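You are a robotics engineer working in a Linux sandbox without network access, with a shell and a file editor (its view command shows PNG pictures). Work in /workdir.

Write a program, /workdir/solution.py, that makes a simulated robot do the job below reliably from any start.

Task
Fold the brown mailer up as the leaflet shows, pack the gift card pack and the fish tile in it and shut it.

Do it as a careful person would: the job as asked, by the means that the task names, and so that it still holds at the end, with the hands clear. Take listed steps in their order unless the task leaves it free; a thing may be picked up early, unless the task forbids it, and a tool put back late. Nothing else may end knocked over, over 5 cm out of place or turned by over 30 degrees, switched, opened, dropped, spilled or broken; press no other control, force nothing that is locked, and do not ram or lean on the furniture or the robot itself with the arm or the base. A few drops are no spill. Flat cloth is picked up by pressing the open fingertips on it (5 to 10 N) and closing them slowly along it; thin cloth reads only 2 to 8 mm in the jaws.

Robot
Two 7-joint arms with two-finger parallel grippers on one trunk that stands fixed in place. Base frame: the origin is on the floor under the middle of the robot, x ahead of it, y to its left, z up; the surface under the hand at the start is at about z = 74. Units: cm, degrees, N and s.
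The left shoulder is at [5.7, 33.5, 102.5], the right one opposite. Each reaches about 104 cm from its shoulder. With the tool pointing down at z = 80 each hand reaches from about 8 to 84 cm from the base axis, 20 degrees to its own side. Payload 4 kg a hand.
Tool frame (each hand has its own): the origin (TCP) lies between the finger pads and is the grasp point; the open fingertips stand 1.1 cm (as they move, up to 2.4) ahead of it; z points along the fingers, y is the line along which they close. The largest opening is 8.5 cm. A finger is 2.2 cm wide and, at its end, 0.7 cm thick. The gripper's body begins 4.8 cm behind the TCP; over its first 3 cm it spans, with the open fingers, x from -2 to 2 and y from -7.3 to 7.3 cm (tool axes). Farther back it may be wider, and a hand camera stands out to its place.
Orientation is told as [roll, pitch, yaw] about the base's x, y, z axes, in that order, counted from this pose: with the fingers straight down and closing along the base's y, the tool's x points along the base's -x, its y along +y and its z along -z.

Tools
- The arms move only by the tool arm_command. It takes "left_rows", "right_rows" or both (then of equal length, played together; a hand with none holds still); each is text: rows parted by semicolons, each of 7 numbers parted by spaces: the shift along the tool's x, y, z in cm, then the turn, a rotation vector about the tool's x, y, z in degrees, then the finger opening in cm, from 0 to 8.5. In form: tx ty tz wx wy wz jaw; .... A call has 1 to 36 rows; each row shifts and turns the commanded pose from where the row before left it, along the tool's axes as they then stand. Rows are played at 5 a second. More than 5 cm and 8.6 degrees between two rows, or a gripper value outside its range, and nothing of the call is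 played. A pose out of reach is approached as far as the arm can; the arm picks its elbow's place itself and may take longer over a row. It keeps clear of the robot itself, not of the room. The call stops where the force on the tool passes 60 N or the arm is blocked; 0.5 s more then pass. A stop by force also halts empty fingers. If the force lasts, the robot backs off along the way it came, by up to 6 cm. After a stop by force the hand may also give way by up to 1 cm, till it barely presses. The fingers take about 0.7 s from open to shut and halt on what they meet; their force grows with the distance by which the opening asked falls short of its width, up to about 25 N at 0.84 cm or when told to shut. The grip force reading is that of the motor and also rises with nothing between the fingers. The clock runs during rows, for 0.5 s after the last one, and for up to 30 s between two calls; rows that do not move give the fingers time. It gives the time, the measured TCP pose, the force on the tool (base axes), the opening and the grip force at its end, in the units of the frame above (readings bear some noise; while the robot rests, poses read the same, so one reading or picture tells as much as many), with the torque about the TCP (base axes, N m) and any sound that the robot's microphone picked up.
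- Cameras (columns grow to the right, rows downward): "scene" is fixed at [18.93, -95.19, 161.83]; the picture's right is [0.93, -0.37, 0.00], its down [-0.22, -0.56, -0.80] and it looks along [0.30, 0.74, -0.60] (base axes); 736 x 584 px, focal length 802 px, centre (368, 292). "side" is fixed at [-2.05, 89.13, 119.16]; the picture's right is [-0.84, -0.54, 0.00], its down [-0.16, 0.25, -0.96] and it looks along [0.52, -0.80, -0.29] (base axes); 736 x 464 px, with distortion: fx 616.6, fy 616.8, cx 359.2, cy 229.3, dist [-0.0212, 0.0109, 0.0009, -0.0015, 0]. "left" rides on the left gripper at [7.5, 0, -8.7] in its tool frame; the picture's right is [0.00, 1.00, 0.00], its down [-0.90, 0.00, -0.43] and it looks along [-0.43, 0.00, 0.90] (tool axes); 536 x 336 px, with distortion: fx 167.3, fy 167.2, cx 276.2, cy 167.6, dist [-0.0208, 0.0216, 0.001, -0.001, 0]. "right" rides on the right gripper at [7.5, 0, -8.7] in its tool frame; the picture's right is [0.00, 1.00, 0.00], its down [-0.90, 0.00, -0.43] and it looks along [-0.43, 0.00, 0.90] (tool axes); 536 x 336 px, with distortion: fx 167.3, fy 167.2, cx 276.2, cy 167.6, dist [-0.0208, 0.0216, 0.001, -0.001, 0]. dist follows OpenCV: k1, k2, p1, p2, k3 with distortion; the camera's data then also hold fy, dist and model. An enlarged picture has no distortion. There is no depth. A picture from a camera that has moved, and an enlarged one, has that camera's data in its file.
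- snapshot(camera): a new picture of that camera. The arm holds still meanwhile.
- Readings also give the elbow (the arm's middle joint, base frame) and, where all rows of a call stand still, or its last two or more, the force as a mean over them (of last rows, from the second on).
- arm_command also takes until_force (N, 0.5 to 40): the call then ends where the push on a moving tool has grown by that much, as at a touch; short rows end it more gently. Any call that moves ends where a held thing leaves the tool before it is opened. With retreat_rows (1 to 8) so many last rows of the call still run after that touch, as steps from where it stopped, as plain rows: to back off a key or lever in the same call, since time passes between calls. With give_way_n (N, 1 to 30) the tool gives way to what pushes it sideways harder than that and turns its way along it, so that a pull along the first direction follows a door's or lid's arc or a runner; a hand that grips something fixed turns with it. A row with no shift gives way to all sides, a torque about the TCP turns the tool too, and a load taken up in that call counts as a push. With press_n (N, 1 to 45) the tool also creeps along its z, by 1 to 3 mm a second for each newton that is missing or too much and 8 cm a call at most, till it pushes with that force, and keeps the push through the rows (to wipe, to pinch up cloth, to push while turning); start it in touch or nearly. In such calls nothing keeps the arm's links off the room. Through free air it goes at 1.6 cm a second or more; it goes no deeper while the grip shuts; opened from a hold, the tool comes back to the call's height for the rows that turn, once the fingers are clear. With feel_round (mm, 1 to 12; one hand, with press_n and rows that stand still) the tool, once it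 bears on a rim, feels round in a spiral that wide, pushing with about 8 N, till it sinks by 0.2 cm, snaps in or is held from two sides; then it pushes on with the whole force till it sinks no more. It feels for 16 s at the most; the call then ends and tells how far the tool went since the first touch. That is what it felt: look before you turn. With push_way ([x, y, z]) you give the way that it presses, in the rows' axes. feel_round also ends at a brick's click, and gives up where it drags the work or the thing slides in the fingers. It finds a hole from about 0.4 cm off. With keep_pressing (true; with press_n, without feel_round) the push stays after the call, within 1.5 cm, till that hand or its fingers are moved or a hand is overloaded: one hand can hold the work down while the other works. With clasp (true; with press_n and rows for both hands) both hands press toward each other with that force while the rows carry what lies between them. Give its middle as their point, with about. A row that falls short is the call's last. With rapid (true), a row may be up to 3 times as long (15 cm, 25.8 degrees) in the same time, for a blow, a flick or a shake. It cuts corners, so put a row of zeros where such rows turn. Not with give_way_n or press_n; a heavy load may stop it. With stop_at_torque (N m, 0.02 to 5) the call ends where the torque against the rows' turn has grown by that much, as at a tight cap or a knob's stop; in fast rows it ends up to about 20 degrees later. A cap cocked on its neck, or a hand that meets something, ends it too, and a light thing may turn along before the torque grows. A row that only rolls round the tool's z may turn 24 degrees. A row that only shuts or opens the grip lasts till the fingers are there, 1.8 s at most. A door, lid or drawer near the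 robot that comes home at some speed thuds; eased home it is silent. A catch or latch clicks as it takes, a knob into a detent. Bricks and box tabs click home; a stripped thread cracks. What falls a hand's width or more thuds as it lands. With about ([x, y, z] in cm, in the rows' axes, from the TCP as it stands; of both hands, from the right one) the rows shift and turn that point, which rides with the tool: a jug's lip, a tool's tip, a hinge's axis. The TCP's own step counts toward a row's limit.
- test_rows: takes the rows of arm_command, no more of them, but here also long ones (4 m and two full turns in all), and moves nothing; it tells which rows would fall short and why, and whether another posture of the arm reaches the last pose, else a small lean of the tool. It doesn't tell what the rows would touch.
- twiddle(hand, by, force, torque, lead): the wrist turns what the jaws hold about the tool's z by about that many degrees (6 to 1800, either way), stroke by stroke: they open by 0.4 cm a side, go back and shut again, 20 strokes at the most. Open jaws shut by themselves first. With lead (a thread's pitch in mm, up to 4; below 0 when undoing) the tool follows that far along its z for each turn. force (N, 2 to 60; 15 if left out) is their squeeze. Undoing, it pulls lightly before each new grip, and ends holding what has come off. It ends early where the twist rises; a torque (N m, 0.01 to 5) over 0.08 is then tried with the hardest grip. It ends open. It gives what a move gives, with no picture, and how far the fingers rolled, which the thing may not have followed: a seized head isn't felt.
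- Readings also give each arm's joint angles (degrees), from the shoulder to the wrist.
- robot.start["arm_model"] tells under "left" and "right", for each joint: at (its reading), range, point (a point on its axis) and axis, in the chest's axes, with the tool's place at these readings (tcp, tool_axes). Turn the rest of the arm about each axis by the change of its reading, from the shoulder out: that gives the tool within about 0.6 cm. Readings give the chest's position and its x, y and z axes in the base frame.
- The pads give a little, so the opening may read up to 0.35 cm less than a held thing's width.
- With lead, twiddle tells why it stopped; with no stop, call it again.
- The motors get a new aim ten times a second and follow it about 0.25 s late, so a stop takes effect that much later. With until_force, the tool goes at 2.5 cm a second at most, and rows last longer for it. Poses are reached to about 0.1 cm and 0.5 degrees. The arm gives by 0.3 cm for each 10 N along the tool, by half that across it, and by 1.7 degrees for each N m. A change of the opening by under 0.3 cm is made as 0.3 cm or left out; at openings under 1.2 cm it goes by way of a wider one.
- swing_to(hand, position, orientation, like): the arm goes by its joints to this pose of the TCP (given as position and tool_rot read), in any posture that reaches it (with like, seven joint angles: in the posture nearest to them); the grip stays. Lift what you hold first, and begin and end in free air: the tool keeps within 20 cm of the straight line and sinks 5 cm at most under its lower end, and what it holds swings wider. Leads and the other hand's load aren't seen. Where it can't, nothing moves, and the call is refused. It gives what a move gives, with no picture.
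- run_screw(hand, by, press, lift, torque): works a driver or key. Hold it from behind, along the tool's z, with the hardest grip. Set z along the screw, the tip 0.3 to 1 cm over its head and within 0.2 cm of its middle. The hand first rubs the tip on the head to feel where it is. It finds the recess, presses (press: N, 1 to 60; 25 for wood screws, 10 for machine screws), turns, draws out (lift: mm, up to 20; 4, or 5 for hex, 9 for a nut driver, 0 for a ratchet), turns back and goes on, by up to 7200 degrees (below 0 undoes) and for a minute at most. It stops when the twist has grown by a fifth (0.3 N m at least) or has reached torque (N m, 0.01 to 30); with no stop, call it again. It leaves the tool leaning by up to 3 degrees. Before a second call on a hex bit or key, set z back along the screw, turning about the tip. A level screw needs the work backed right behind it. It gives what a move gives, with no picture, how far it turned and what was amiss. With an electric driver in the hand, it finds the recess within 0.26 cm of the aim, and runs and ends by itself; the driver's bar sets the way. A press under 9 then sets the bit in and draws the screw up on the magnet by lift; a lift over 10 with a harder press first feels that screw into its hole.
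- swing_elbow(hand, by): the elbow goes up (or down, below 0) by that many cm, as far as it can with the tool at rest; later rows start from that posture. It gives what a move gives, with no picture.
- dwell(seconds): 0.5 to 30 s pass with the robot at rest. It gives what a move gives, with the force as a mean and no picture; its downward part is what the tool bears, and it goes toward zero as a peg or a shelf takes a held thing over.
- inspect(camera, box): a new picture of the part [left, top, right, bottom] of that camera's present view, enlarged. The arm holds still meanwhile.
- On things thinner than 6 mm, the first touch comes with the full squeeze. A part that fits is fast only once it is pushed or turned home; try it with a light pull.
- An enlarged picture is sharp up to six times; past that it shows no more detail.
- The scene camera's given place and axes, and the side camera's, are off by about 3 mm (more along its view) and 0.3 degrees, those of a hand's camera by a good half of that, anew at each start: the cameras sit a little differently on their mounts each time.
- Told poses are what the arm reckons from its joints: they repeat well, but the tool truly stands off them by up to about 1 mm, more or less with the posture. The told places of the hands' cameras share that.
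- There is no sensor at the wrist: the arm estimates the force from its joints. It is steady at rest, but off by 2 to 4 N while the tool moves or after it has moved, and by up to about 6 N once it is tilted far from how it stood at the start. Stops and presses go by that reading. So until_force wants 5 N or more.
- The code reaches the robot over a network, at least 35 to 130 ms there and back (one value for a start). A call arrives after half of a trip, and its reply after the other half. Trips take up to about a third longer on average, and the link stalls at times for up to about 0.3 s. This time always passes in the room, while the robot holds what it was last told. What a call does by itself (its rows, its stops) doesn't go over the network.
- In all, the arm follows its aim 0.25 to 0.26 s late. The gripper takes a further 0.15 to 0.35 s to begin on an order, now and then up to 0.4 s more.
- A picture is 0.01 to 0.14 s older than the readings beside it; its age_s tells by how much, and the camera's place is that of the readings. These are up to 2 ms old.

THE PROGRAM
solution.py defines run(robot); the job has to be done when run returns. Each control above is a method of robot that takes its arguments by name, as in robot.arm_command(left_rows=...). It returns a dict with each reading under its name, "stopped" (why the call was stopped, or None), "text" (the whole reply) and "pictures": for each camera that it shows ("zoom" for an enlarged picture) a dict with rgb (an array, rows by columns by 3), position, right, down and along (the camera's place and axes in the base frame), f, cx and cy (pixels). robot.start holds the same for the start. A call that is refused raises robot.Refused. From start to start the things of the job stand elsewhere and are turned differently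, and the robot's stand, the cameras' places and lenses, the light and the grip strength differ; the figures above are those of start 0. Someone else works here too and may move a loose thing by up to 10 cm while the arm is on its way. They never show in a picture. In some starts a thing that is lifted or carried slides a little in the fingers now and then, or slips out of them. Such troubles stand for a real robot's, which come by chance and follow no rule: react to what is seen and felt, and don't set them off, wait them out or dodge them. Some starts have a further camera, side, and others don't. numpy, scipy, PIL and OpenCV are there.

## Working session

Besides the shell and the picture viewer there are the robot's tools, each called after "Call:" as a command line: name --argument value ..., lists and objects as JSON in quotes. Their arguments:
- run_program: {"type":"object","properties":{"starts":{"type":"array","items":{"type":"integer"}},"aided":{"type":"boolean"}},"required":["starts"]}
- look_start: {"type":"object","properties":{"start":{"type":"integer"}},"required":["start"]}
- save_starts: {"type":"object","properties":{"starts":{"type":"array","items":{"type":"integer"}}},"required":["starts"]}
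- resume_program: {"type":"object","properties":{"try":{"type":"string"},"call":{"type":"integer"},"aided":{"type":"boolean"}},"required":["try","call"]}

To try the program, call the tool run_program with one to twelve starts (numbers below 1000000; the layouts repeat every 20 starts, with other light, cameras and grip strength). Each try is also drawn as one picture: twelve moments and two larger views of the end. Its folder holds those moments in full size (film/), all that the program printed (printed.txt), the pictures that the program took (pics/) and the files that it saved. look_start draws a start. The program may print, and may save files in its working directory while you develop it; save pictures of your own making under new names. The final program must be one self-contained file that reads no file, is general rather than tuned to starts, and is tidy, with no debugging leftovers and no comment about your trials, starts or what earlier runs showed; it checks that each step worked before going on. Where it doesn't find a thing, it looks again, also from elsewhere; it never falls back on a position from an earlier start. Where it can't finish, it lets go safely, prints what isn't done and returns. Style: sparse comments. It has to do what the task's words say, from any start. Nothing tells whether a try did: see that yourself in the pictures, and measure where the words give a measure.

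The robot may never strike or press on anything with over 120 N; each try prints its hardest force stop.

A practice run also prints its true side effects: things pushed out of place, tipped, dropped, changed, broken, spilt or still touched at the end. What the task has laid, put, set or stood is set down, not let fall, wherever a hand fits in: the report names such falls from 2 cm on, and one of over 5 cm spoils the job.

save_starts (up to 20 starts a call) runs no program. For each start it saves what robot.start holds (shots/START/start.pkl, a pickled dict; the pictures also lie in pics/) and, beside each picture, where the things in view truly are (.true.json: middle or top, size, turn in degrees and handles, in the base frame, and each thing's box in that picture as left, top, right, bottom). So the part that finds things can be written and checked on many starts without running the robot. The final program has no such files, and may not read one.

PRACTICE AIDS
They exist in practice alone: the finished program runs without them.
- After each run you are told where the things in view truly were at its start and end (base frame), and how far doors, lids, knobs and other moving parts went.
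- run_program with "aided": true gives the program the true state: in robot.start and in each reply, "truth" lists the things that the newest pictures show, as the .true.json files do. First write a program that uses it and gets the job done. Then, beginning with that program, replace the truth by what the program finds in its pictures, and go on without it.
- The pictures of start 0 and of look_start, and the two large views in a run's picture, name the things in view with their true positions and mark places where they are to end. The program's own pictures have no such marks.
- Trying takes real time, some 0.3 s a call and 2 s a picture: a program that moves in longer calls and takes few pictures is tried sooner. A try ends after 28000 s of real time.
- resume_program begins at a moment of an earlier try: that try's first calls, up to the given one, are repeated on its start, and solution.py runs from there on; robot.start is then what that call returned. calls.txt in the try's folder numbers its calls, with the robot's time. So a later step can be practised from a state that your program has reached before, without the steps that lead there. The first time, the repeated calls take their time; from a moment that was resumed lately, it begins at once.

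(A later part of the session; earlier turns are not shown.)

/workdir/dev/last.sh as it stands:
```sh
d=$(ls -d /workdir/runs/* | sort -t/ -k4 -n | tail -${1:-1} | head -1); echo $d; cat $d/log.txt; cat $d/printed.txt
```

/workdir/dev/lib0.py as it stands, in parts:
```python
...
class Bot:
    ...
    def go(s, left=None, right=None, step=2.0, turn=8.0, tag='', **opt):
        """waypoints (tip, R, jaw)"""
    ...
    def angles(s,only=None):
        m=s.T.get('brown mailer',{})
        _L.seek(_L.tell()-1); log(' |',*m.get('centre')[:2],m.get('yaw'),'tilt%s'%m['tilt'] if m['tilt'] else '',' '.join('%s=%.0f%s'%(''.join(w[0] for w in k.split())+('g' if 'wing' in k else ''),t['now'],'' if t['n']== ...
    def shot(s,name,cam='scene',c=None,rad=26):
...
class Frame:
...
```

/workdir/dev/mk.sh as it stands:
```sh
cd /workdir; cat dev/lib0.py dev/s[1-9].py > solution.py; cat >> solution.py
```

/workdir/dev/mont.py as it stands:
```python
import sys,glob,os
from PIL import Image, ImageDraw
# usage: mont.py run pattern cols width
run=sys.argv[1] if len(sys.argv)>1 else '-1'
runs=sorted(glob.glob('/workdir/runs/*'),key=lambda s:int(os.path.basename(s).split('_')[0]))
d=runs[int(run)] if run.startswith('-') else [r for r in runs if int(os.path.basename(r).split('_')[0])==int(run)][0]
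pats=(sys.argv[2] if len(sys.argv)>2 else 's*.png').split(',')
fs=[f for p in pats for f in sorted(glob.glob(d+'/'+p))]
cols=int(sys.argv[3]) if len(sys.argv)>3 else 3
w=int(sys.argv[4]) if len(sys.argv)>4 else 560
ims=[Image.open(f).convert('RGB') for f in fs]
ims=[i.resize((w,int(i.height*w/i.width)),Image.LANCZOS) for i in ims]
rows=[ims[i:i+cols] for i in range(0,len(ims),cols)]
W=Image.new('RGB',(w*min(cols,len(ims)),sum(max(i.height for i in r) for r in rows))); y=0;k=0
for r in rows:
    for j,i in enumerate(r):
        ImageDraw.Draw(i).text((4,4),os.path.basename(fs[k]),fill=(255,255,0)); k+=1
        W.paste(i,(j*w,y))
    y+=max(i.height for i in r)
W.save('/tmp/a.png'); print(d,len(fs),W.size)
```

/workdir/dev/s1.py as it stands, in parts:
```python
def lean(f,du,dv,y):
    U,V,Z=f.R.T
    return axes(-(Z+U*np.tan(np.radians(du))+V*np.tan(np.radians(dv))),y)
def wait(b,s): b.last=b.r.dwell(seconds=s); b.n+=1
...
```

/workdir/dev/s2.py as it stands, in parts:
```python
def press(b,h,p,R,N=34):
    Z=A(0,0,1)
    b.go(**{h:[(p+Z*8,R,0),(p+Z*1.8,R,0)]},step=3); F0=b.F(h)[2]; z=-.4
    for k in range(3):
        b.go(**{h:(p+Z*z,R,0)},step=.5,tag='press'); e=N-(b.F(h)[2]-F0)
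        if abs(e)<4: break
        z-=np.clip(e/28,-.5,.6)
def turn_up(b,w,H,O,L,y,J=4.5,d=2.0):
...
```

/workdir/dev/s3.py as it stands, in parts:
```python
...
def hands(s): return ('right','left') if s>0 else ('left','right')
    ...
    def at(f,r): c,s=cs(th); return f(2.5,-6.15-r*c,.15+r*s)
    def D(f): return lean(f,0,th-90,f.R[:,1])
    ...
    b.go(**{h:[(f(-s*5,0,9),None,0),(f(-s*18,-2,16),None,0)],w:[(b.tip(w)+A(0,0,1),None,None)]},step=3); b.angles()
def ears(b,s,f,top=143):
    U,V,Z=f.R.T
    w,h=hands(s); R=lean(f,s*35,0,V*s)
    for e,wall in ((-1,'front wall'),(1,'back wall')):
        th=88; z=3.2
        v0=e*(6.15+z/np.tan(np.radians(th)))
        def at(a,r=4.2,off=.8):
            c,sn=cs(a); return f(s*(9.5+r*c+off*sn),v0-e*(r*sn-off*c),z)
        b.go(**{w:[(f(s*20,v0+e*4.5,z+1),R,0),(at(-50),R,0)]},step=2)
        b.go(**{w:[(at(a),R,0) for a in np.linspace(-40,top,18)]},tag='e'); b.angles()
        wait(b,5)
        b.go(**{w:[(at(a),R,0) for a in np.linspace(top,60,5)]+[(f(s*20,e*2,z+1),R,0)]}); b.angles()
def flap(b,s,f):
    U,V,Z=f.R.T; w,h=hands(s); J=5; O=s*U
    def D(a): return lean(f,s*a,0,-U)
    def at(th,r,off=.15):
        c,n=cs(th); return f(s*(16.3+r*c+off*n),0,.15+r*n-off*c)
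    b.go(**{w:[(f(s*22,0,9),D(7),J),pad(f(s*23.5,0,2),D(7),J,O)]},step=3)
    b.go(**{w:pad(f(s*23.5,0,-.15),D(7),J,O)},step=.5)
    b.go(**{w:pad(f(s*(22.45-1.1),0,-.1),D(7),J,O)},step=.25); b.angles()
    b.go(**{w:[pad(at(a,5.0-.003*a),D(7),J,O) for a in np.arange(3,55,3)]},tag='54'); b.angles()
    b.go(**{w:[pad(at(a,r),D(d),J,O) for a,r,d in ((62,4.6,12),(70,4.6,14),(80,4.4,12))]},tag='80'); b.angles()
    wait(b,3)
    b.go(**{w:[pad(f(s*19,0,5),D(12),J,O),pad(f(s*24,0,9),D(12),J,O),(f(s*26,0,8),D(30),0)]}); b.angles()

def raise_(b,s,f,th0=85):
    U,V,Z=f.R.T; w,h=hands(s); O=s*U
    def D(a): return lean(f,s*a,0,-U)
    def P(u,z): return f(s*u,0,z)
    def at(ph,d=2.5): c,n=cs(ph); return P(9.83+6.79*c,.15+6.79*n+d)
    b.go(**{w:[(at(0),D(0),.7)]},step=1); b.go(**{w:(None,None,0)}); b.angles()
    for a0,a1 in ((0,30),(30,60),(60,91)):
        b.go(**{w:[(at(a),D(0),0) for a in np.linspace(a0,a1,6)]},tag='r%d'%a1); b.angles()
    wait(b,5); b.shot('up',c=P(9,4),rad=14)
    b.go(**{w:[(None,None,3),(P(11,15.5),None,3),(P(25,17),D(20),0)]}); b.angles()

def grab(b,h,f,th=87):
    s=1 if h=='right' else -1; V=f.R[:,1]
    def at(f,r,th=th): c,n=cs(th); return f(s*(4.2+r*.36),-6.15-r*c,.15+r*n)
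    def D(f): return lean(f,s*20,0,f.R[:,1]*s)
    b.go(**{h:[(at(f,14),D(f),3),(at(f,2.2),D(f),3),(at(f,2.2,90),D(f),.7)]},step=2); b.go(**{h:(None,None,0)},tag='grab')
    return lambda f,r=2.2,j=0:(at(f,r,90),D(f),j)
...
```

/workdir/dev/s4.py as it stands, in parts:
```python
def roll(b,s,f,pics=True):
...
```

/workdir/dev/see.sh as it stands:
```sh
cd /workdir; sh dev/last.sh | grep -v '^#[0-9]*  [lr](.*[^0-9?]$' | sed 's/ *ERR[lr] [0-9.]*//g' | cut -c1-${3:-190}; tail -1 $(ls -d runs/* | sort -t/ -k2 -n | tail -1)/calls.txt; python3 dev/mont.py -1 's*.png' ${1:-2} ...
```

Call:
resume_program --try "035_start19" --call 30 --aided true

```text
start 19: the program ran to its end; ended at 242 s after 61 calls; force stops 0; side effects: none; picture: runs/039_start19/film.png
truly, at the start (base frame, cm): brown mailer middle [42.6, 3.7, 74.1], turned -90.0 degrees; gift card pack middle [72.9, -19.5, 74.8], turned 13.0 degrees; brown mailer inside top [43.0, 3.7, 74.3], turned -90.0 degrees; fish tile middle [68.4, 24.0, 74.8], turned 93.0 degrees; brown mailer right back ear middle [51.7, -8.6, 74.1], turned to 0.0 degrees (shut 90.0, open 0.0); brown mailer right inner wall middle [42.5, -16.0, 74.1], turned to 0.0 degrees (shut 90.0, open 0.0); brown mailer right wall top middle [42.6, -12.6, 74.1], turned to 0.0 degrees (shut 90.0, open 0.0); brown mailer left inner wall middle [42.7, 23.3, 74.1], turned to 0.0 degrees (shut 90.0, open 0.0); brown mailer left back ear middle [51.8, 15.8, 74.1], turned to 0.0 degrees (shut 90.0, open 0.0); brown mailer left wall top middle [42.7, 19.9, 74.1], turned to 0.0 degrees (shut 90.0, open 0.0); brown mailer right outer wall middle [42.6, -9.2, 74.1], turned to 0.0 degrees (shut 90.0, open 0.0); brown mailer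 left outer wall middle [42.7, 16.6, 74.1], turned to 0.0 degrees (shut 90.0, open 0.0); brown mailer right lid wing middle [61.0, -7.4, 74.1], turned to 0.0 degrees (shut 90.0, open 0.0); brown mailer left lid wing middle [61.1, 14.5, 74.1], turned to 0.0 degrees (shut 90.0, open 0.0); brown mailer left front ear middle [33.6, 15.9, 74.1], turned to -0.0 degrees (shut 90.0, open 0.0); brown mailer back wall middle [51.9, 3.6, 74.1], turned to -0.0 degrees (shut 90.0, open 0.0)
truly, at the end (base frame, cm): brown mailer middle [46.1, 0.1, 74.1], turned -90.0 degrees; gift card pack middle [51.7, -50.0, 74.8], turned 90.0 degrees; brown mailer inside top [46.5, 0.1, 74.3], turned -90.0 degrees; fish tile middle [51.9, 48.0, 74.8], turned 90.0 degrees; brown mailer right inner wall middle [46.2, -19.5, 74.2], turned to -0.0 degrees (shut 90.0, open 0.0); brown mailer left inner wall middle [46.1, 19.7, 74.2], turned to -0.0 degrees (shut 90.0, open 0.0); brown mailer right wall top middle [46.2, -16.2, 74.2], turned to -0.0 degrees (shut 90.0, open 0.0); brown mailer left wall top middle [46.1, 16.4, 74.2], turned to -0.0 degrees (shut 90.0, open 0.0); brown mailer left front ear middle [42.6, 9.8, 77.2], turned to 84.8 degrees (shut 90.0, open 0.0); brown mailer right front ear middle [42.6, -9.6, 77.2], turned to 86.8 degrees (shut 90.0, open 0.0); brown mailer right outer wall middle [46.2, -12.8, 74.2], turned to 0.2 degrees (shut 90.0, open 0.0); brown mailer left outer wall middle [46.1, 13.0, 74.2], turned to 0.1 degrees (shut 90.0, open 0.0); brown mailer right lid wing middle [57.3, -10.9, 84.7], turned to 0.3 degrees (shut 90.0, open 0.0); brown mailer left lid wing middle [57.2, 11.1, 84.7], turned to 0.4 degrees (shut 90.0, open 0.0); brown mailer right back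 ear middle [54.5, -11.4, 76.8], turned to -42.4 degrees (shut 90.0, open 0.0); brown mailer left back ear middle [54.4, 11.7, 76.8], turned to -40.6 degrees (shut 90.0, open 0.0)
truly, parts that move: brown mailer right back ear turns from 90 (shut) to 0 (open) degrees: 0 at the start, -75.7 to 0.4 on the way, -42.4 at the end; brown mailer right inner wall turns from 90 (shut) to 0 (open) degrees: 0 at the start, 0 to 0 on the way, -0 at the end; brown mailer right wall top turns from 90 (shut) to 0 (open) degrees: 0 at the start, 0 to 0 on the way, -0 at the end; brown mailer left inner wall turns from 90 (shut) to 0 (open) degrees: 0 at the start, 0 to 0 on the way, -0 at the end; brown mailer left back ear turns from 90 (shut) to 0 (open) degrees: 0 at the start, -75.7 to 0.2 on the way, -40.6 at the end; brown mailer left wall top turns from 90 (shut) to 0 (open) degrees: 0 at the start, 0 to 0 on the way, -0 at the end; brown mailer right outer wall turns from 90 (shut) to 0 (open) degrees: 0 at the start, 0 to 0.3 on the way, 0.2 at the end; brown mailer left outer wall turns from 90 (shut) to 0 (open) degrees: 0 at the start, 0 to 0.2 on the way, 0.1 at the end
```

```bash
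sh /workdir/dev/see.sh 3 450 200 | tail -n +20
```

```text
#25 w r(41.22 -11.66 77.30) F(13 -5 17) | 38.3 -11.3 -100.0  bw=138 fw=87 lbe=-5 lfe=-13 l=-35 rbe=-5 rfe=-13 tf=24
#26 w158 138 r(40.93 -11.61 76.96) F(12 -5 22) | 38.3 -11.3 -100.0  bw=144 fw=87 lbe=-18 lfe=-13 l=-44 rbe=-18 rfe=-13 tf=24
#27 w166 143 r(40.73 -11.58 76.64) F(13 -8 29) | 38.3 -11.3 -100.0  bw=149 fw=87 lbe=-34 lfe=-13 l=-52 rbe=-34 rfe=-13 tf=24
#28 w173 148 r(40.36 -11.50 75.95) F(10 -6 29) | 38.3 -11.3 -100.0  bw=160 fw=87 lbe=-74 lfe=-13 l=-66 rbe=-74 rfe=-13 tf=24
#32  r(45.43 -12.43 78.48) F(-2 1 1) | 38.3 -11.3 -100.0  bw=99 fw=87 lbe=-42 lfe=-13 l=-35 rbe=-42 rfe=-13 tf=24
#33  r(44.52 -38.67 76.95) F(1 -0 1) | 38.3 -11.3 -100.0  bw=89 fw=87 lbe=-42 lfe=-13 l=-35 rbe=-42 rfe=-13 tf=24?
#34  l(40.84 13.90 93.98) F(1 0 -1) r(35.35 -39.13 93.90) F(1 1 2)   | 38.3 -11.3 -100.0  bw=89? fw=87? lbe=-42 lfe=-13 l=-35? rbe=-42 rfe=-13 tf=24? | 38.3 -11.3 -100.0  bw=89? fw=87? lbe=-42 lfe=-13
#37 grab r(31.28 -15.31 76.23) F(0 0 1) o0.28  
#38  l(42.01 34.05 91.97) F(0 0 -0) r(39.71 -5.09 76.22) F(-2 1 6) o0.28   | 45.9 0.0 -90.0  bw=82 fw=90 lbe=-40 lfe=-13 l=-35 rbe=-36 rfe=-13 tf=24?
#41 e l(42.98 6.64 77.15) F(2 0 -1)   | 45.9 -0.1 -90.0  bw=82 fw=90 lbe=-41 lfe=146 l=-35? rbe=-36 rfe=-13 tf=24?
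#43  l(44.03 20.00 78.14) F(2 -0 -0)   | 45.9 -0.1 -90.0  bw=82 fw=90 lbe=-40 lfe=85 l=-35? rbe=-36 rfe=-13 tf=24?
#45 e l(49.13 6.63 77.16) F(2 1 -1)   | 45.9 0.0 -90.0  bw=83 fw=90 lbe=-42 lfe=85 l=-35 rbe=-36? rfe=-13 tf=24?
#47  l(48.04 19.96 78.13) F(2 -1 -1)   | 45.9 0.0 -90.0  bw=83 fw=90 lbe=-42 lfe=85 l=-35? rbe=-36 rfe=-13 tf=24?
#48  l(42.00 19.98 88.88) F(1 -0 -0) r(39.92 -22.09 87.85) F(-1 0 1)   | 45.9 0.0 -90.0  bw=83? fw=90? lbe=-42 lfe=85 l=-35? rbe=-36 rfe=-13 tf=24?
#50 grab l(39.94 4.99 76.24) F(1 -0 0) o0.28  
#52 e r(42.83 -6.76 77.00) F(0 -1 0)   | 46.1 0.1 -90.0  bw=82 fw=90 lbe=-40 lfe=85 l=-35? rbe=-36 rfe=149 tf=24?
#54  r(43.92 -20.11 78.07) F(-0 2 2)   | 46.1 0.1 -90.0  bw=82 fw=90 lbe=-41 lfe=85 l=-35? rbe=-36 rfe=87 tf=24?
#56 e r(49.00 -6.71 76.93) F(-0 -0 1)   | 46.1 0.1 -90.0  bw=83 fw=90 lbe=-41? lfe=85 l=-36 rbe=-42 rfe=87 tf=24?
#58  r(47.89 -20.10 78.05) F(-0 0 1)   | 46.1 0.1 -90.0  bw=82 fw=90 lbe=-41 lfe=85 l=-36? rbe=-42 rfe=87 tf=24?
#59  l(39.96 22.03 87.85) F(1 -0 -1) r(41.96 -22.06 87.82) F(1 0 1)   | 46.1 0.1 -90.0  bw=82? fw=90? lbe=-41 lfe=85 l=-36? rbe=-42 rfe=87 tf=24? | 46.1 0.1 -90.0  bw=82? fw=90? lbe=-41 lfe=85 l=-36? 
91 242.4 s inspect
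/workdir/runs/039_start19 3 (1350, 357)
```

View /tmp/a.png

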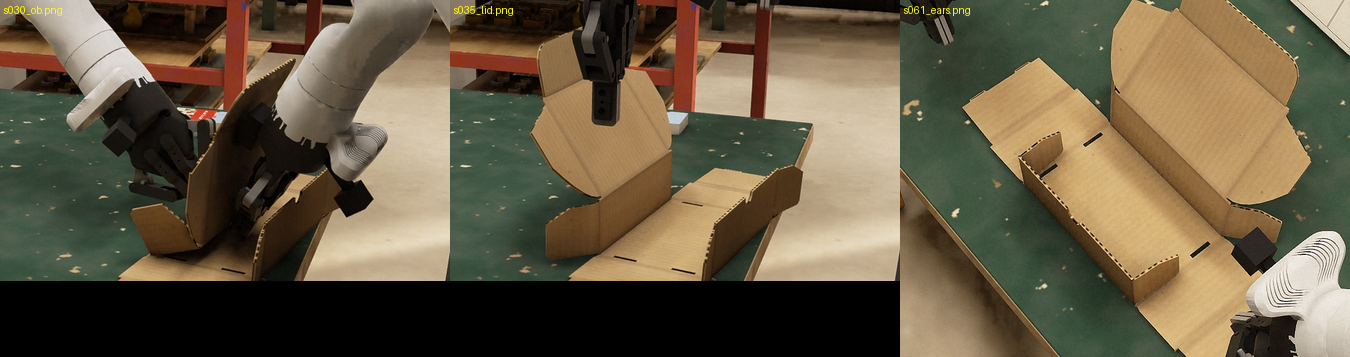

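```bash
cd /workdir; python3 - <<'EOF'
s=open('dev/s3.py').read()
s=s.replace("def ears(b,s,f,top=143):","def ears(b,s,f,top=143,which=((-1,'front wall'),(1,'back wall')),a0=-35):").replace("for e,wall in ((-1,'front wall'),(1,'back wall')):","for e,wall in which:")
s=s.replace("[(f(s*20,v0+e*4.5,z+1),R,0),(at(-50),R,0)]","[(f(s*20,v0+e*(2-a0*.07),z+1),R,0),(at(a0,6.5),R,0),(at(a0),R,0)]").replace("np.linspace(-40,top,18)","np.linspace(a0,top,20)")
s+='''
def side(b,s,f):
    U,V,Z=f.R.T; w,h=hands(s); O=s*U
    H=lean(f,-s*15,0,-U+V*s)
    b.go(**{h:[(f(-s*12,-2,16),H,0),(f(-s*4,0,12),H,0)],w:[(f(s*22,-3,14),lean(f,s*7,0,-U),4.5)]},step=3)
    press(b,h,f(-s*4,0,0),H,36)
    turn_up(b,w,f(s*16.62,0,0),O,5.83,-U,J=4,d=2.4)
    raise_(b,s,f); roll(b,s,f)
'''
s=s.replace("    b.go(**{w:[(at(0),D(0),.7)]},step=1); b.go(**{w:(None,None,0)}); b.angles()\n","").replace("wait(b,5); b.shot('up',c=P(9,4),rad=14)","wait(b,3)")
open('dev/s3.py','w').write(s)
EOF
sh dev/mk.sh <<'EOF'
def main(b):
    f=Frame(b); V=f.R[:,1]; B=((1,'back wall'),)
    for s,h,w in ((1,'left','right'),(-1,'right','left')):
        g=grab(b,h,f); ears(b,s,f,which=B,a0=-62)
        b.go(**{w:(f(s*22,-4,14),None,0),h:[g(f,2.2,3),g(f,14,3),(f(-s*22,-6,14),lean(f,-s*30,0,-s*V),0)]}); b.angles()
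    side(b,-1,f)
EOF
```

```text
(no output)
```

Call:
resume_program --try "039_start19" --call 91 --aided true

```text
start 19: the program ran to its end; ended at 364 s after 50 calls; force stops 0; side effects: mailer is still touched; mailer left inner is still touched; picture: runs/040_start19/film.png
truly, at the start (base frame, cm): brown mailer middle [42.6, 3.7, 74.1], turned -90.0 degrees; gift card pack middle [72.9, -19.5, 74.8], turned 13.0 degrees; brown mailer inside top [43.0, 3.7, 74.3], turned -90.0 degrees; fish tile middle [68.4, 24.0, 74.8], turned 93.0 degrees; brown mailer right back ear middle [51.7, -8.6, 74.1], turned to 0.0 degrees (shut 90.0, open 0.0); brown mailer right inner wall middle [42.5, -16.0, 74.1], turned to 0.0 degrees (shut 90.0, open 0.0); brown mailer right wall top middle [42.6, -12.6, 74.1], turned to 0.0 degrees (shut 90.0, open 0.0); brown mailer left inner wall middle [42.7, 23.3, 74.1], turned to 0.0 degrees (shut 90.0, open 0.0); brown mailer left back ear middle [51.8, 15.8, 74.1], turned to 0.0 degrees (shut 90.0, open 0.0); brown mailer left wall top middle [42.7, 19.9, 74.1], turned to 0.0 degrees (shut 90.0, open 0.0); brown mailer right outer wall middle [42.6, -9.2, 74.1], turned to 0.0 degrees (shut 90.0, open 0.0); brown mailer left outer wall middle [42.7, 16.6, 74.1], turned to 0.0 degrees (shut 90.0, open 0.0); brown mailer right lid wing middle [61.0, -7.4, 74.1], turned to 0.0 degrees (shut 90.0, open 0.0); brown mailer left lid wing middle [61.1, 14.5, 74.1], turned to 0.0 degrees (shut 90.0, open 0.0); brown mailer left front ear middle [33.6, 15.9, 74.1], turned to -0.0 degrees (shut 90.0, open 0.0); brown mailer back wall middle [51.9, 3.6, 74.1], turned to -0.0 degrees (shut 90.0, open 0.0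)
truly, at the end (base frame, cm): brown mailer middle [46.4, 0.4, 74.1], turned -90.0 degrees; gift card pack middle [51.7, -50.0, 74.8], turned 90.0 degrees; brown mailer inside top [46.8, 0.4, 74.3], turned -90.0 degrees; fish tile middle [51.9, 48.0, 74.8], turned 90.0 degrees; brown mailer left inner wall middle [46.3, 8.7, 77.9], turned to 113.0 degrees (shut 90.0, open 0.0); brown mailer left outer wall middle [46.3, 10.2, 77.2], turned to 89.4 degrees (shut 90.0, open 0.0); brown mailer left wall top middle [46.3, 10.0, 80.5], turned to 46.8 degrees (shut 90.0, open 0.0); brown mailer left front ear middle [42.7, 9.9, 77.3], turned to 89.5 degrees (shut 90.0, open 0.0); brown mailer left back ear middle [50.2, 9.9, 77.4], turned to 89.4 degrees (shut 90.0, open 0.0); brown mailer right front ear middle [42.7, -9.3, 77.3], turned to 86.7 degrees (shut 90.0, open 0.0); brown mailer right back ear middle [50.2, -9.5, 77.4], turned to 82.0 degrees (shut 90.0, open 0.0); brown mailer front wall middle [40.0, 0.3, 77.2], turned to 85.9 degrees (shut 90.0, open 0.0); brown mailer back wall middle [52.9, 0.4, 77.2], turned to 82.1 degrees (shut 90.0, open 0.0); brown mailer right outer wall middle [46.4, -12.5, 74.2], turned to 0.7 degrees (shut 90.0, open 0.0); brown mailer right wall top middle [46.4, -15.9, 74.2], turned to -0.1 degrees (shut 90.0, open 0.0); brown mailer left lid wing middle [57.5, 11.3, 84.6], turned to 0.7 degrees (shut 90.0, open 0.0)
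truly, parts that move: brown mailer right back ear turns from 90 (shut) to 0 (open) degrees: 0 at the start, -75.7 to 141.4 on the way, 82 at the end; brown mailer right inner wall turns from 90 (shut) to 0 (open) degrees: 0 at the start, 0 to 0 on the way, -0 at the end; brown mailer right wall top turns from 90 (shut) to 0 (open) degrees: 0 at the start, -0.1 to 0 on the way, -0.1 at the end; brown mailer left inner wall turns from 90 (shut) to 0 (open) degrees: 0 at the start, 0 to 122.7 on the way, 113 at the end; brown mailer left back ear turns from 90 (shut) to 0 (open) degrees: 0 at the start, -75.7 to 140.6 on the way, 89.4 at the end; brown mailer left wall top turns from 90 (shut) to 0 (open) degrees: 0 at the start, -3.1 to 58.3 on the way, 46.8 at the end; brown mailer right outer wall turns from 90 (shut) to 0 (open) degrees: 0 at the start, 0 to 4.5 on the way, 0.7 at the end; brown mailer left outer wall turns from 90 (shut) to 0 (open) degrees: 0 at the start, -0.1 to 90.6 on the way, 89.4 at the end
```

```bash
sh /workdir/dev/see.sh 3 450 230 | sed 's/| 4[0-9. -]*-[89][0-9].0 /|/'
```

```text
/workdir/runs/040_start19
#2 grab l(40.00 5.05 76.41) F(1 1 -2) o0.28  
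#4 e r(49.15 -6.59 77.15) F(-1 -1 2)   | bw=84 fw=90 lbe=-41? lfe=85 l=-36 rbe=141 rfe=87
#6  r(48.06 -19.89 78.17) F(0 1 2)   | bw=82 fw=90 lbe=-41 lfe=85 l=-36? rbe=82 rfe=87
#7  l(40.12 22.03 87.94) F(1 0 -1) r(42.08 -21.94 87.93) F(0 0 0)   | bw=82? fw=90? lbe=-41 lfe=85 l=-36? rbe=82 rfe=87
#9 grab r(39.98 -4.97 76.28) F(-1 0 2) o0.28  
#11 e l(49.15 6.65 77.26) F(1 1 -2)   | bw=83 fw=90 lbe=141 lfe=85 llwg=1 l=-35 rbe=82 rfe=87
#13  l(48.08 19.98 78.22) F(3 -1 -0)   | bw=77 fw=90 lbe=80 lfe=85 llwg=1 l=-35? rbe=82 rfe=87
#14  l(42.09 22.03 87.92) F(3 0 -0) r(40.12 -21.99 87.92) F(0 1 3)   | bw=77? fw=90? lbe=80 lfe=85 llwg=1 l=-35? rbe=82 rfe=87
#17 press r(46.13 -3.97 74.44) F(-2 -4 20)  
#18 press r(46.13 -3.98 74.43) F(-3 -7 30)
#19 press r(46.13 -3.98 74.42) F(-4 -8 36)
#20  l(46.01 21.38 75.71) F(2 0 -0) o3.92
#21  l(46.04 21.32 74.27) F(1 0 4) o3.92
#22  l(46.14 20.44 74.23) F(1 16 4) o4.13 | bw=78 fw=88 lbe=80 lfe=85 llwg=1? l=-35 rbe=82 rfe=87 tf=24?
#23 57 l(46.10 18.36 78.65) F(-1 17 15) o4.17 | bw=78 fw=88 lbe=79 lfe=85 liw=47 llwg=1 lwt=2 l=-35? rbe=82 rfe=87 tf=24?
#25  l(46.06 21.11 75.15) F(1 -0 0) o3.92 | bw=78 fw=88 lbe=79 lfe=85 liw=23 llwg=1? lwt=1 l=-35 rbe=82 rfe=87 tf=24?
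#26  l(46.05 16.58 76.55) F(2 2 -0) o0.59 | bw=78 fw=88 lbe=79 lfe=85 liw=67 llwg=1 low=9 lwt=12 l=-35? rbe=82 rfe=87 tf=24?
#27  l(46.02 16.56 76.59) F(3 2 1) o0.28 | bw=78 fw=88 lbe=79 lfe=85 liw=69 llwg=1 low=9 lwt=12 l=-35? rbe=82 rfe=87 tf=24?
#28 r30 l(45.95 15.29 79.74) F(2 -5 -7) o0.28 | bw=78 fw=88 lbe=79 lfe=85 liw=45 llwg=1 low=40 lwt=5 l=-35? rbe=82 rfe=87 tf=24?
#29 r60 l(45.97 13.16 82.12) F(2 -1 -10) o0.28 |tilt2 bw=78 fw=87 lbe=81 lfe=86 liw=26 llwg=1 low=61 lwt=1 l=-35? rbe=82 rfe=87 row=3 tf=24?
#30 r91 l(46.00 9.85 83.42) F(2 3 -10) o0.28 |tilt4 bw=78 fw=87 lbe=89 lfe=90 liw=1 llwg=1 low=89 lwt=-3 l=-35? rbe=82 rfe=87 row=4 tf=24?
#32  l(46.15 25.01 90.98) F(2 -1 -1) | bw=77 fw=87 lbe=80 lfe=85 liw=21 llwg=1? low=89? lwt=-3? l=-36 rbe=82 rfe=87 row=1 tf=24?
#33  l(46.13 20.49 80.22) F(3 -0 -0) o6.05 | bw=77 fw=87 lbe=80 lfe=85 liw=21 llwg=1? low=48 lwt=1 l=-36 rbe=82 rfe=87 row=1 tf=24?
#34 a l(46.08 11.53 81.03) F(2 0 -1) o6.05 | bw=77 fw=86 lbe=89 lfe=89 liw=24 llwg=1 low=88 lwt=3 l=-36? rbe=82 rfe=87 row=1 tf=24?
#35 b l(46.09 8.52 80.07) F(2 1 1) o6.09 | bw=77 fw=86 lbe=91 lfe=90 liw=52 llwg=1 low=90 lwt=12 l=-36? rbe=82 rfe=87 row=1 tf=24?
#38 b0 l(46.11 7.81 78.95) F(2 2 2) o5.63 | bw=77 fw=86 lbe=91 lfe=94 liw=83 llwg=1 low=91 lwt=12 l=-36? rbe=82 rfe=87 row=1 tf=24?
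#39 b25 l(46.17 8.06 77.87) F(1 5 5) o4.58 | bw=77 fw=86 lbe=91 lfe=93 liw=108 llwg=1 low=91 lwt=10 l=-36? rbe=82 rfe=87 row=1 tf=24?
#41 b50 l(46.16 8.52 77.24) F(1 4 5) o3.57 | bw=77 fw=86 lbe=90 lfe=90 liw=123 llwg=1 low=90 lwt=13 l=-36? rbe=82 rfe=87 row=1 tf=24?
#43 b70 l(46.16 8.88 76.95) F(2 0 5) o2.87 | bw=78 fw=86 lbe=90 lfe=90 liw=120 llwg=1 low=90 lwt=28 l=-36? rbe=82 rfe=87 row=1 tf=24?
#45 b90 l(46.17 9.30 76.83) F(1 -2 4) o2.03 | bw=80 fw=86 lbe=90 lfe=90 liw=119 llwg=1 low=90 lwt=42 l=-36? rbe=82 rfe=87 row=1 tf=24?
#46 sq l(46.17 9.42 76.80) F(2 0 6) o1.78 | bw=80 fw=86 lbe=90 lfe=90 liw=118 llwg=1 low=90 lwt=47 l=-36? rbe=82 rfe=87 row=1 tf=24?
#49  l(46.05 9.56 76.41) F(1 -1 -0) o3.04 | bw=82 fw=86 lbe=89 lfe=90 liw=113 llwg=1 low=89 lwt=47 l=-36? rbe=82 rfe=87 row=1 tf=24?
141 363.7 s inspect
/workdir/runs/040_start19 6 (1350, 714)
```

View /tmp/a.png

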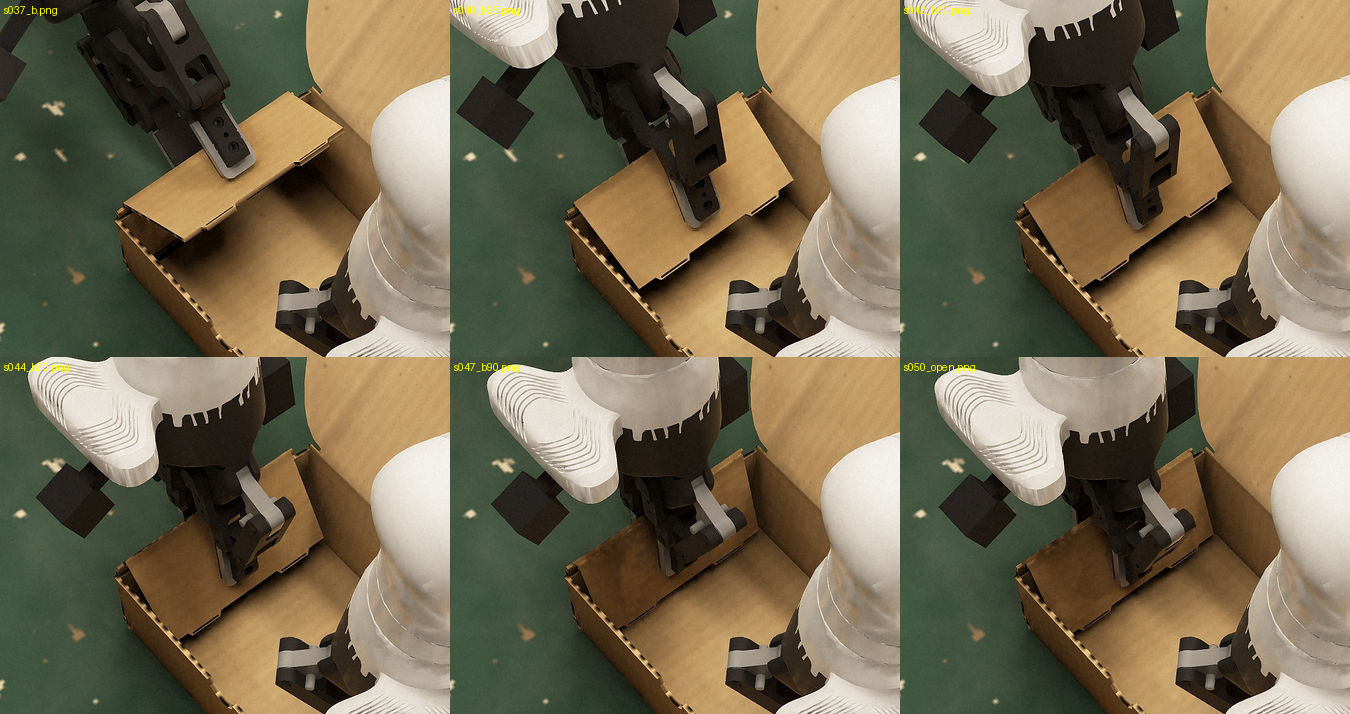

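```bash
cd /workdir; ls; ls runs | tail -5; cat dev/lib0.py; cat dev/mk.sh dev/see.sh dev/last.sh
```

```text
dev
pics
runs
shots
solution.py
start0
036_start19
037_start19
038_start19
039_start19
040_start19
import numpy as np, time, pickle, cv2
from PIL import Image
from scipy.spatial.transform import Rotation as Rot
np.set_printoptions(precision=2, suppress=True, linewidth=200)
_L=open('log.txt','w')
def log(*a): print(*a,file=_L,flush=True)
R0 = np.diag([-1.0, 1.0, -1.0])
def rpy(r, p, y):
    return Rot.from_euler('xyz', [r, p, y], degrees=True).as_matrix() @ R0
def rv(v): return Rot.from_rotvec(np.radians(v)).as_matrix()
def A(*v): return np.array(v, float)
def ahead(jaw):
    y = 3.7 - (8.5 - jaw) / 2
    return 1.1 + np.sqrt(5.75 ** 2 - y * y) - 4.4
def proj(p,P):
    d=np.asarray(P,float)-np.array(p['position']); x=d@np.array(p['right']); y=d@np.array(p['down']); z=d@np.array(p['along'])
    x=x/z;y=y/z
    if 'dist' in p:
        k1,k2,p1,p2,k3=p['dist']; r2=x*x+y*y; f=1+k1*r2+k2*r2*r2+k3*r2**3
        x,y=x*f+2*p1*x*y+p2*(r2+2*x*x), y*f+p1*(r2+2*y*y)+2*p2*x*y
    return np.stack([p['f']*x+p['cx'], p.get('fy',p['f'])*y+p['cy']],-1)
class Stop(Exception): pass
def cs(a): a=np.radians(a); return np.cos(a),np.sin(a)
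def run(robot):
    b=Bot(robot)
    try: main(b)
    except Stop as e:
        log('ABORT',e,b.last['left_joint angles'],b.last['right_joint angles']); b.shot('abort',cam='side'); b.shot('abort')
class Bot:
    def __init__(s, robot):
        s.r = robot; s.last = robot.start; s.cmd = {}; s.n=0; s.T={}
        s.cams=dict(robot.start.get('pictures',{}))
        for h in ('left', 'right'):
            s.sync(h); s.cmd[h][2] = float(np.clip(s.last[h + '_opening'],0,8.5))
            if s.cmd[h][2]<0.3: s.cmd[h][2]=0
        s.truth(robot.start)
    def truth(s,r):
        for t in r.get('truth',[]): s.T[t['name'].replace('brown mailer ','')]=dict(t,n=s.n)
    def pose(s, h): return np.array(s.last[h + '_position']), rpy(*s.last[h + '_tool_rot'])
    def sync(s, h):
        j = s.cmd[h][2] if h in s.cmd else 8.5
        s.cmd[h] = [*s.pose(h), j]
    def tip(s,h):
        p,R=s.pose(h); return p+R[:,2]*ahead(min(8.5,max(0,s.last[h+'_opening'])))
    def F(s,h): return np.array(s.last[h+'_wrist_force'])
    def go(s, left=None, right=None, step=2.0, turn=8.0, tag='', **opt):
        """waypoints (tip, R, jaw)"""
        W = {h: w for h, w in (('left', left), ('right', right)) if w is not None}
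        for h in W:
            if isinstance(W[h], tuple): W[h] = [W[h]]
        n = max(len(w) for w in W.values())
        cur = {h: list(s.cmd[h]) for h in W}; rows = {h: [] for h in W}
        for i in range(n):
            tg = {}; k = 1
            for h in W:
                t, R, j = W[h][min(i, len(W[h]) - 1)]
                p0, Ra, j0 = cur[h]
                R = Ra if R is None else R; j = j0 if j is None else j
                t0 = p0 + Ra[:, 2] * ahead(j0)
                t = t0 if t is None else np.asarray(t,float)
                w = Rot.from_matrix(Ra.T @ R).as_rotvec()
                tg[h] = (t0, t, Ra, w, j0, j)
                k = max(k, int(np.ceil(np.linalg.norm(t - t0) / step - 1e-6)), int(np.ceil(np.degrees(np.linalg.norm(w)) / turn - 1e-6)))
            for h in W:
                t0, t, Ra, w, j0, j = tg[h]
                for m in range(1, k + 1):
                    f = m / k; R = Ra @ Rot.from_rotvec(w * f).as_matrix(); jj = j0 + (j - j0) * f
                    p = t0 + (t - t0) * f - R[:, 2] * ahead(jj)
                    pp, Rp, _ = cur[h]
                    rows[h].append((np.r_[Rp.T @ (p - pp), Rot.from_matrix(Rp.T @ R).as_rotvec(degrees=True), jj], [p, R, jj]))
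                    cur[h] = [p, R, jj]
        N = len(next(iter(rows.values())))
        for a in range(0, N, 36):
            kw = {h + '_rows': ';'.join(' '.join('%.4f' % x for x in r[0]) for r in rows[h][a:a + 36]) for h in W}
            t0=time.time()
            r = s.r.arm_command(**kw, **opt); s.last = r; s.n+=1; s.truth(r)
            for h in W:
                s.cmd[h] = rows[h][a:a + 36][-1][1]
                if r['stopped'] or 'press_n' in opt or (h+' hand out of reach') in r['text']: s.sync(h)
            s.log(tag,W,time.time()-t0)
            if 'out of reach' in r['text']: raise Stop('short')
            if r['stopped'] and 'until_force' not in opt: raise Stop('stopped')
            if r['stopped']: break
        return r
    def log(s,tag,W,dt=0):
        r=s.last
        log('#%d %s'%(s.n,tag),' '.join('%s(%.2f %.2f %.2f) F(%.0f %.0f %.0f)%s'%(h[0],*s.tip(h),*s.F(h),' o%.2f'%r[h+'_opening'] if r[h+'_opening']>.05 else '') for h in W),'STOP '+str(r['stopped'])[:70] if r['stopped'] else '', [l[:200] for l in r['text'].split('\n') if not l.startswith(('time_s','left_','right_','chest','left joints','right joints','stopped'))] or '', *['ERR%s %.2f'%(h[0],e) for h in ('left','right') for e in [np.linalg.norm(s.pose(h)[0]-s.cmd[h][0])] if e>1])
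    def angles(s,only=None):
        m=s.T.get('brown mailer',{})
        _L.seek(_L.tell()-1); log(' |',*m.get('centre')[:2],m.get('yaw'),'tilt%s'%m['tilt'] if m['tilt'] else '',' '.join('%s=%.0f%s'%(''.join(w[0] for w in k.split())+('g' if 'wing' in k else ''),t['now'],'' if t['n']==s.n else '?') for k,t in sorted(s.T.items()) if 'now' in t and abs(t['now'])>=0.5))
    def shot(s,name,cam='scene',c=None,rad=26):
        if c is None: r=s.r.snapshot(camera=cam); p=r['pictures'][cam]
        else:
            if cam not in s.cams: s.cams[cam]=s.r.snapshot(camera=cam)['pictures'][cam]; s.n+=1
            p=s.cams[cam]; x,y=proj(p,c); d=p['f']*rad/np.linalg.norm(np.array(c)-p['position'])
            H,Wd=p['rgb'].shape[:2]
            r=s.r.inspect(camera=cam,box=[int(max(0,x-d)),int(max(0,y-d*H/Wd)),int(min(Wd,x+d)),int(min(H,y+d*H/Wd))]); p=r['pictures']['zoom']
        s.n+=1; s.truth(r)
        Image.fromarray(p['rgb']).save('s%03d_%s.png'%(s.n,name)); return p
class Frame:
    def __init__(s,b=None,c=None,yaw=None):
        if b is not None:
            m=b.T['brown mailer']; c=m['centre']; yaw=m['yaw']
            if 'left inner wall' in b.T and 'right outer wall' in b.T and b.T['left outer wall']['n']==b.T['right outer wall']['n']==m['n']:
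                d=A(*b.T['right outer wall']['pivot'])-A(*b.T['left outer wall']['pivot']); yaw=np.degrees(np.arctan2(d[1],d[0]))
        s.c=A(c[0],c[1],73.97); s.yaw=yaw; s.R=rv([0,0,yaw]); s.Q=rv([0,0,yaw+90])
    def __call__(s,u,v,z): return s.c+s.R@A(u,v,z)
    def o(s,r,p,y): return s.Q@rpy(r,p,y)
def unit(v): v=np.asarray(v,float); return v/np.linalg.norm(v)
def axes(z,y):
    z=unit(z); y=np.asarray(y,float); y=unit(y-z*(y@z)); return np.column_stack([np.cross(y,z),y,z])
def pad(P,R,jaw,toward):
    """waypoint that puts the inner tip edge of the finger on side `toward` at P"""
    s=np.sign(R[:,1]@toward); return (P-s*jaw/2*R[:,1],R,jaw)
def resync(b,dl,dr):
    b.go(left=(b.tip('left')+dl,None,None),right=(b.tip('right')+dr,None,None)); b.sync('left'); b.sync('right')
cd /workdir; cat dev/lib0.py dev/s[1-9].py > solution.py; cat >> solution.py
cd /workdir; sh dev/last.sh | grep -v '^#[0-9]*  [lr](.*[^0-9?]$' | sed 's/ *ERR[lr] [0-9.]*//g' | cut -c1-${3:-190}; tail -1 $(ls -d runs/* | sort -t/ -k2 -n | tail -1)/calls.txt; python3 dev/mont.py -1 's*.png' ${1:-2} ${2:-500} 2>/dev/null
d=$(ls -d /workdir/runs/* | sort -t/ -k4 -n | tail -${1:-1} | head -1); echo $d; cat $d/log.txt; cat $d/printed.txt
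```

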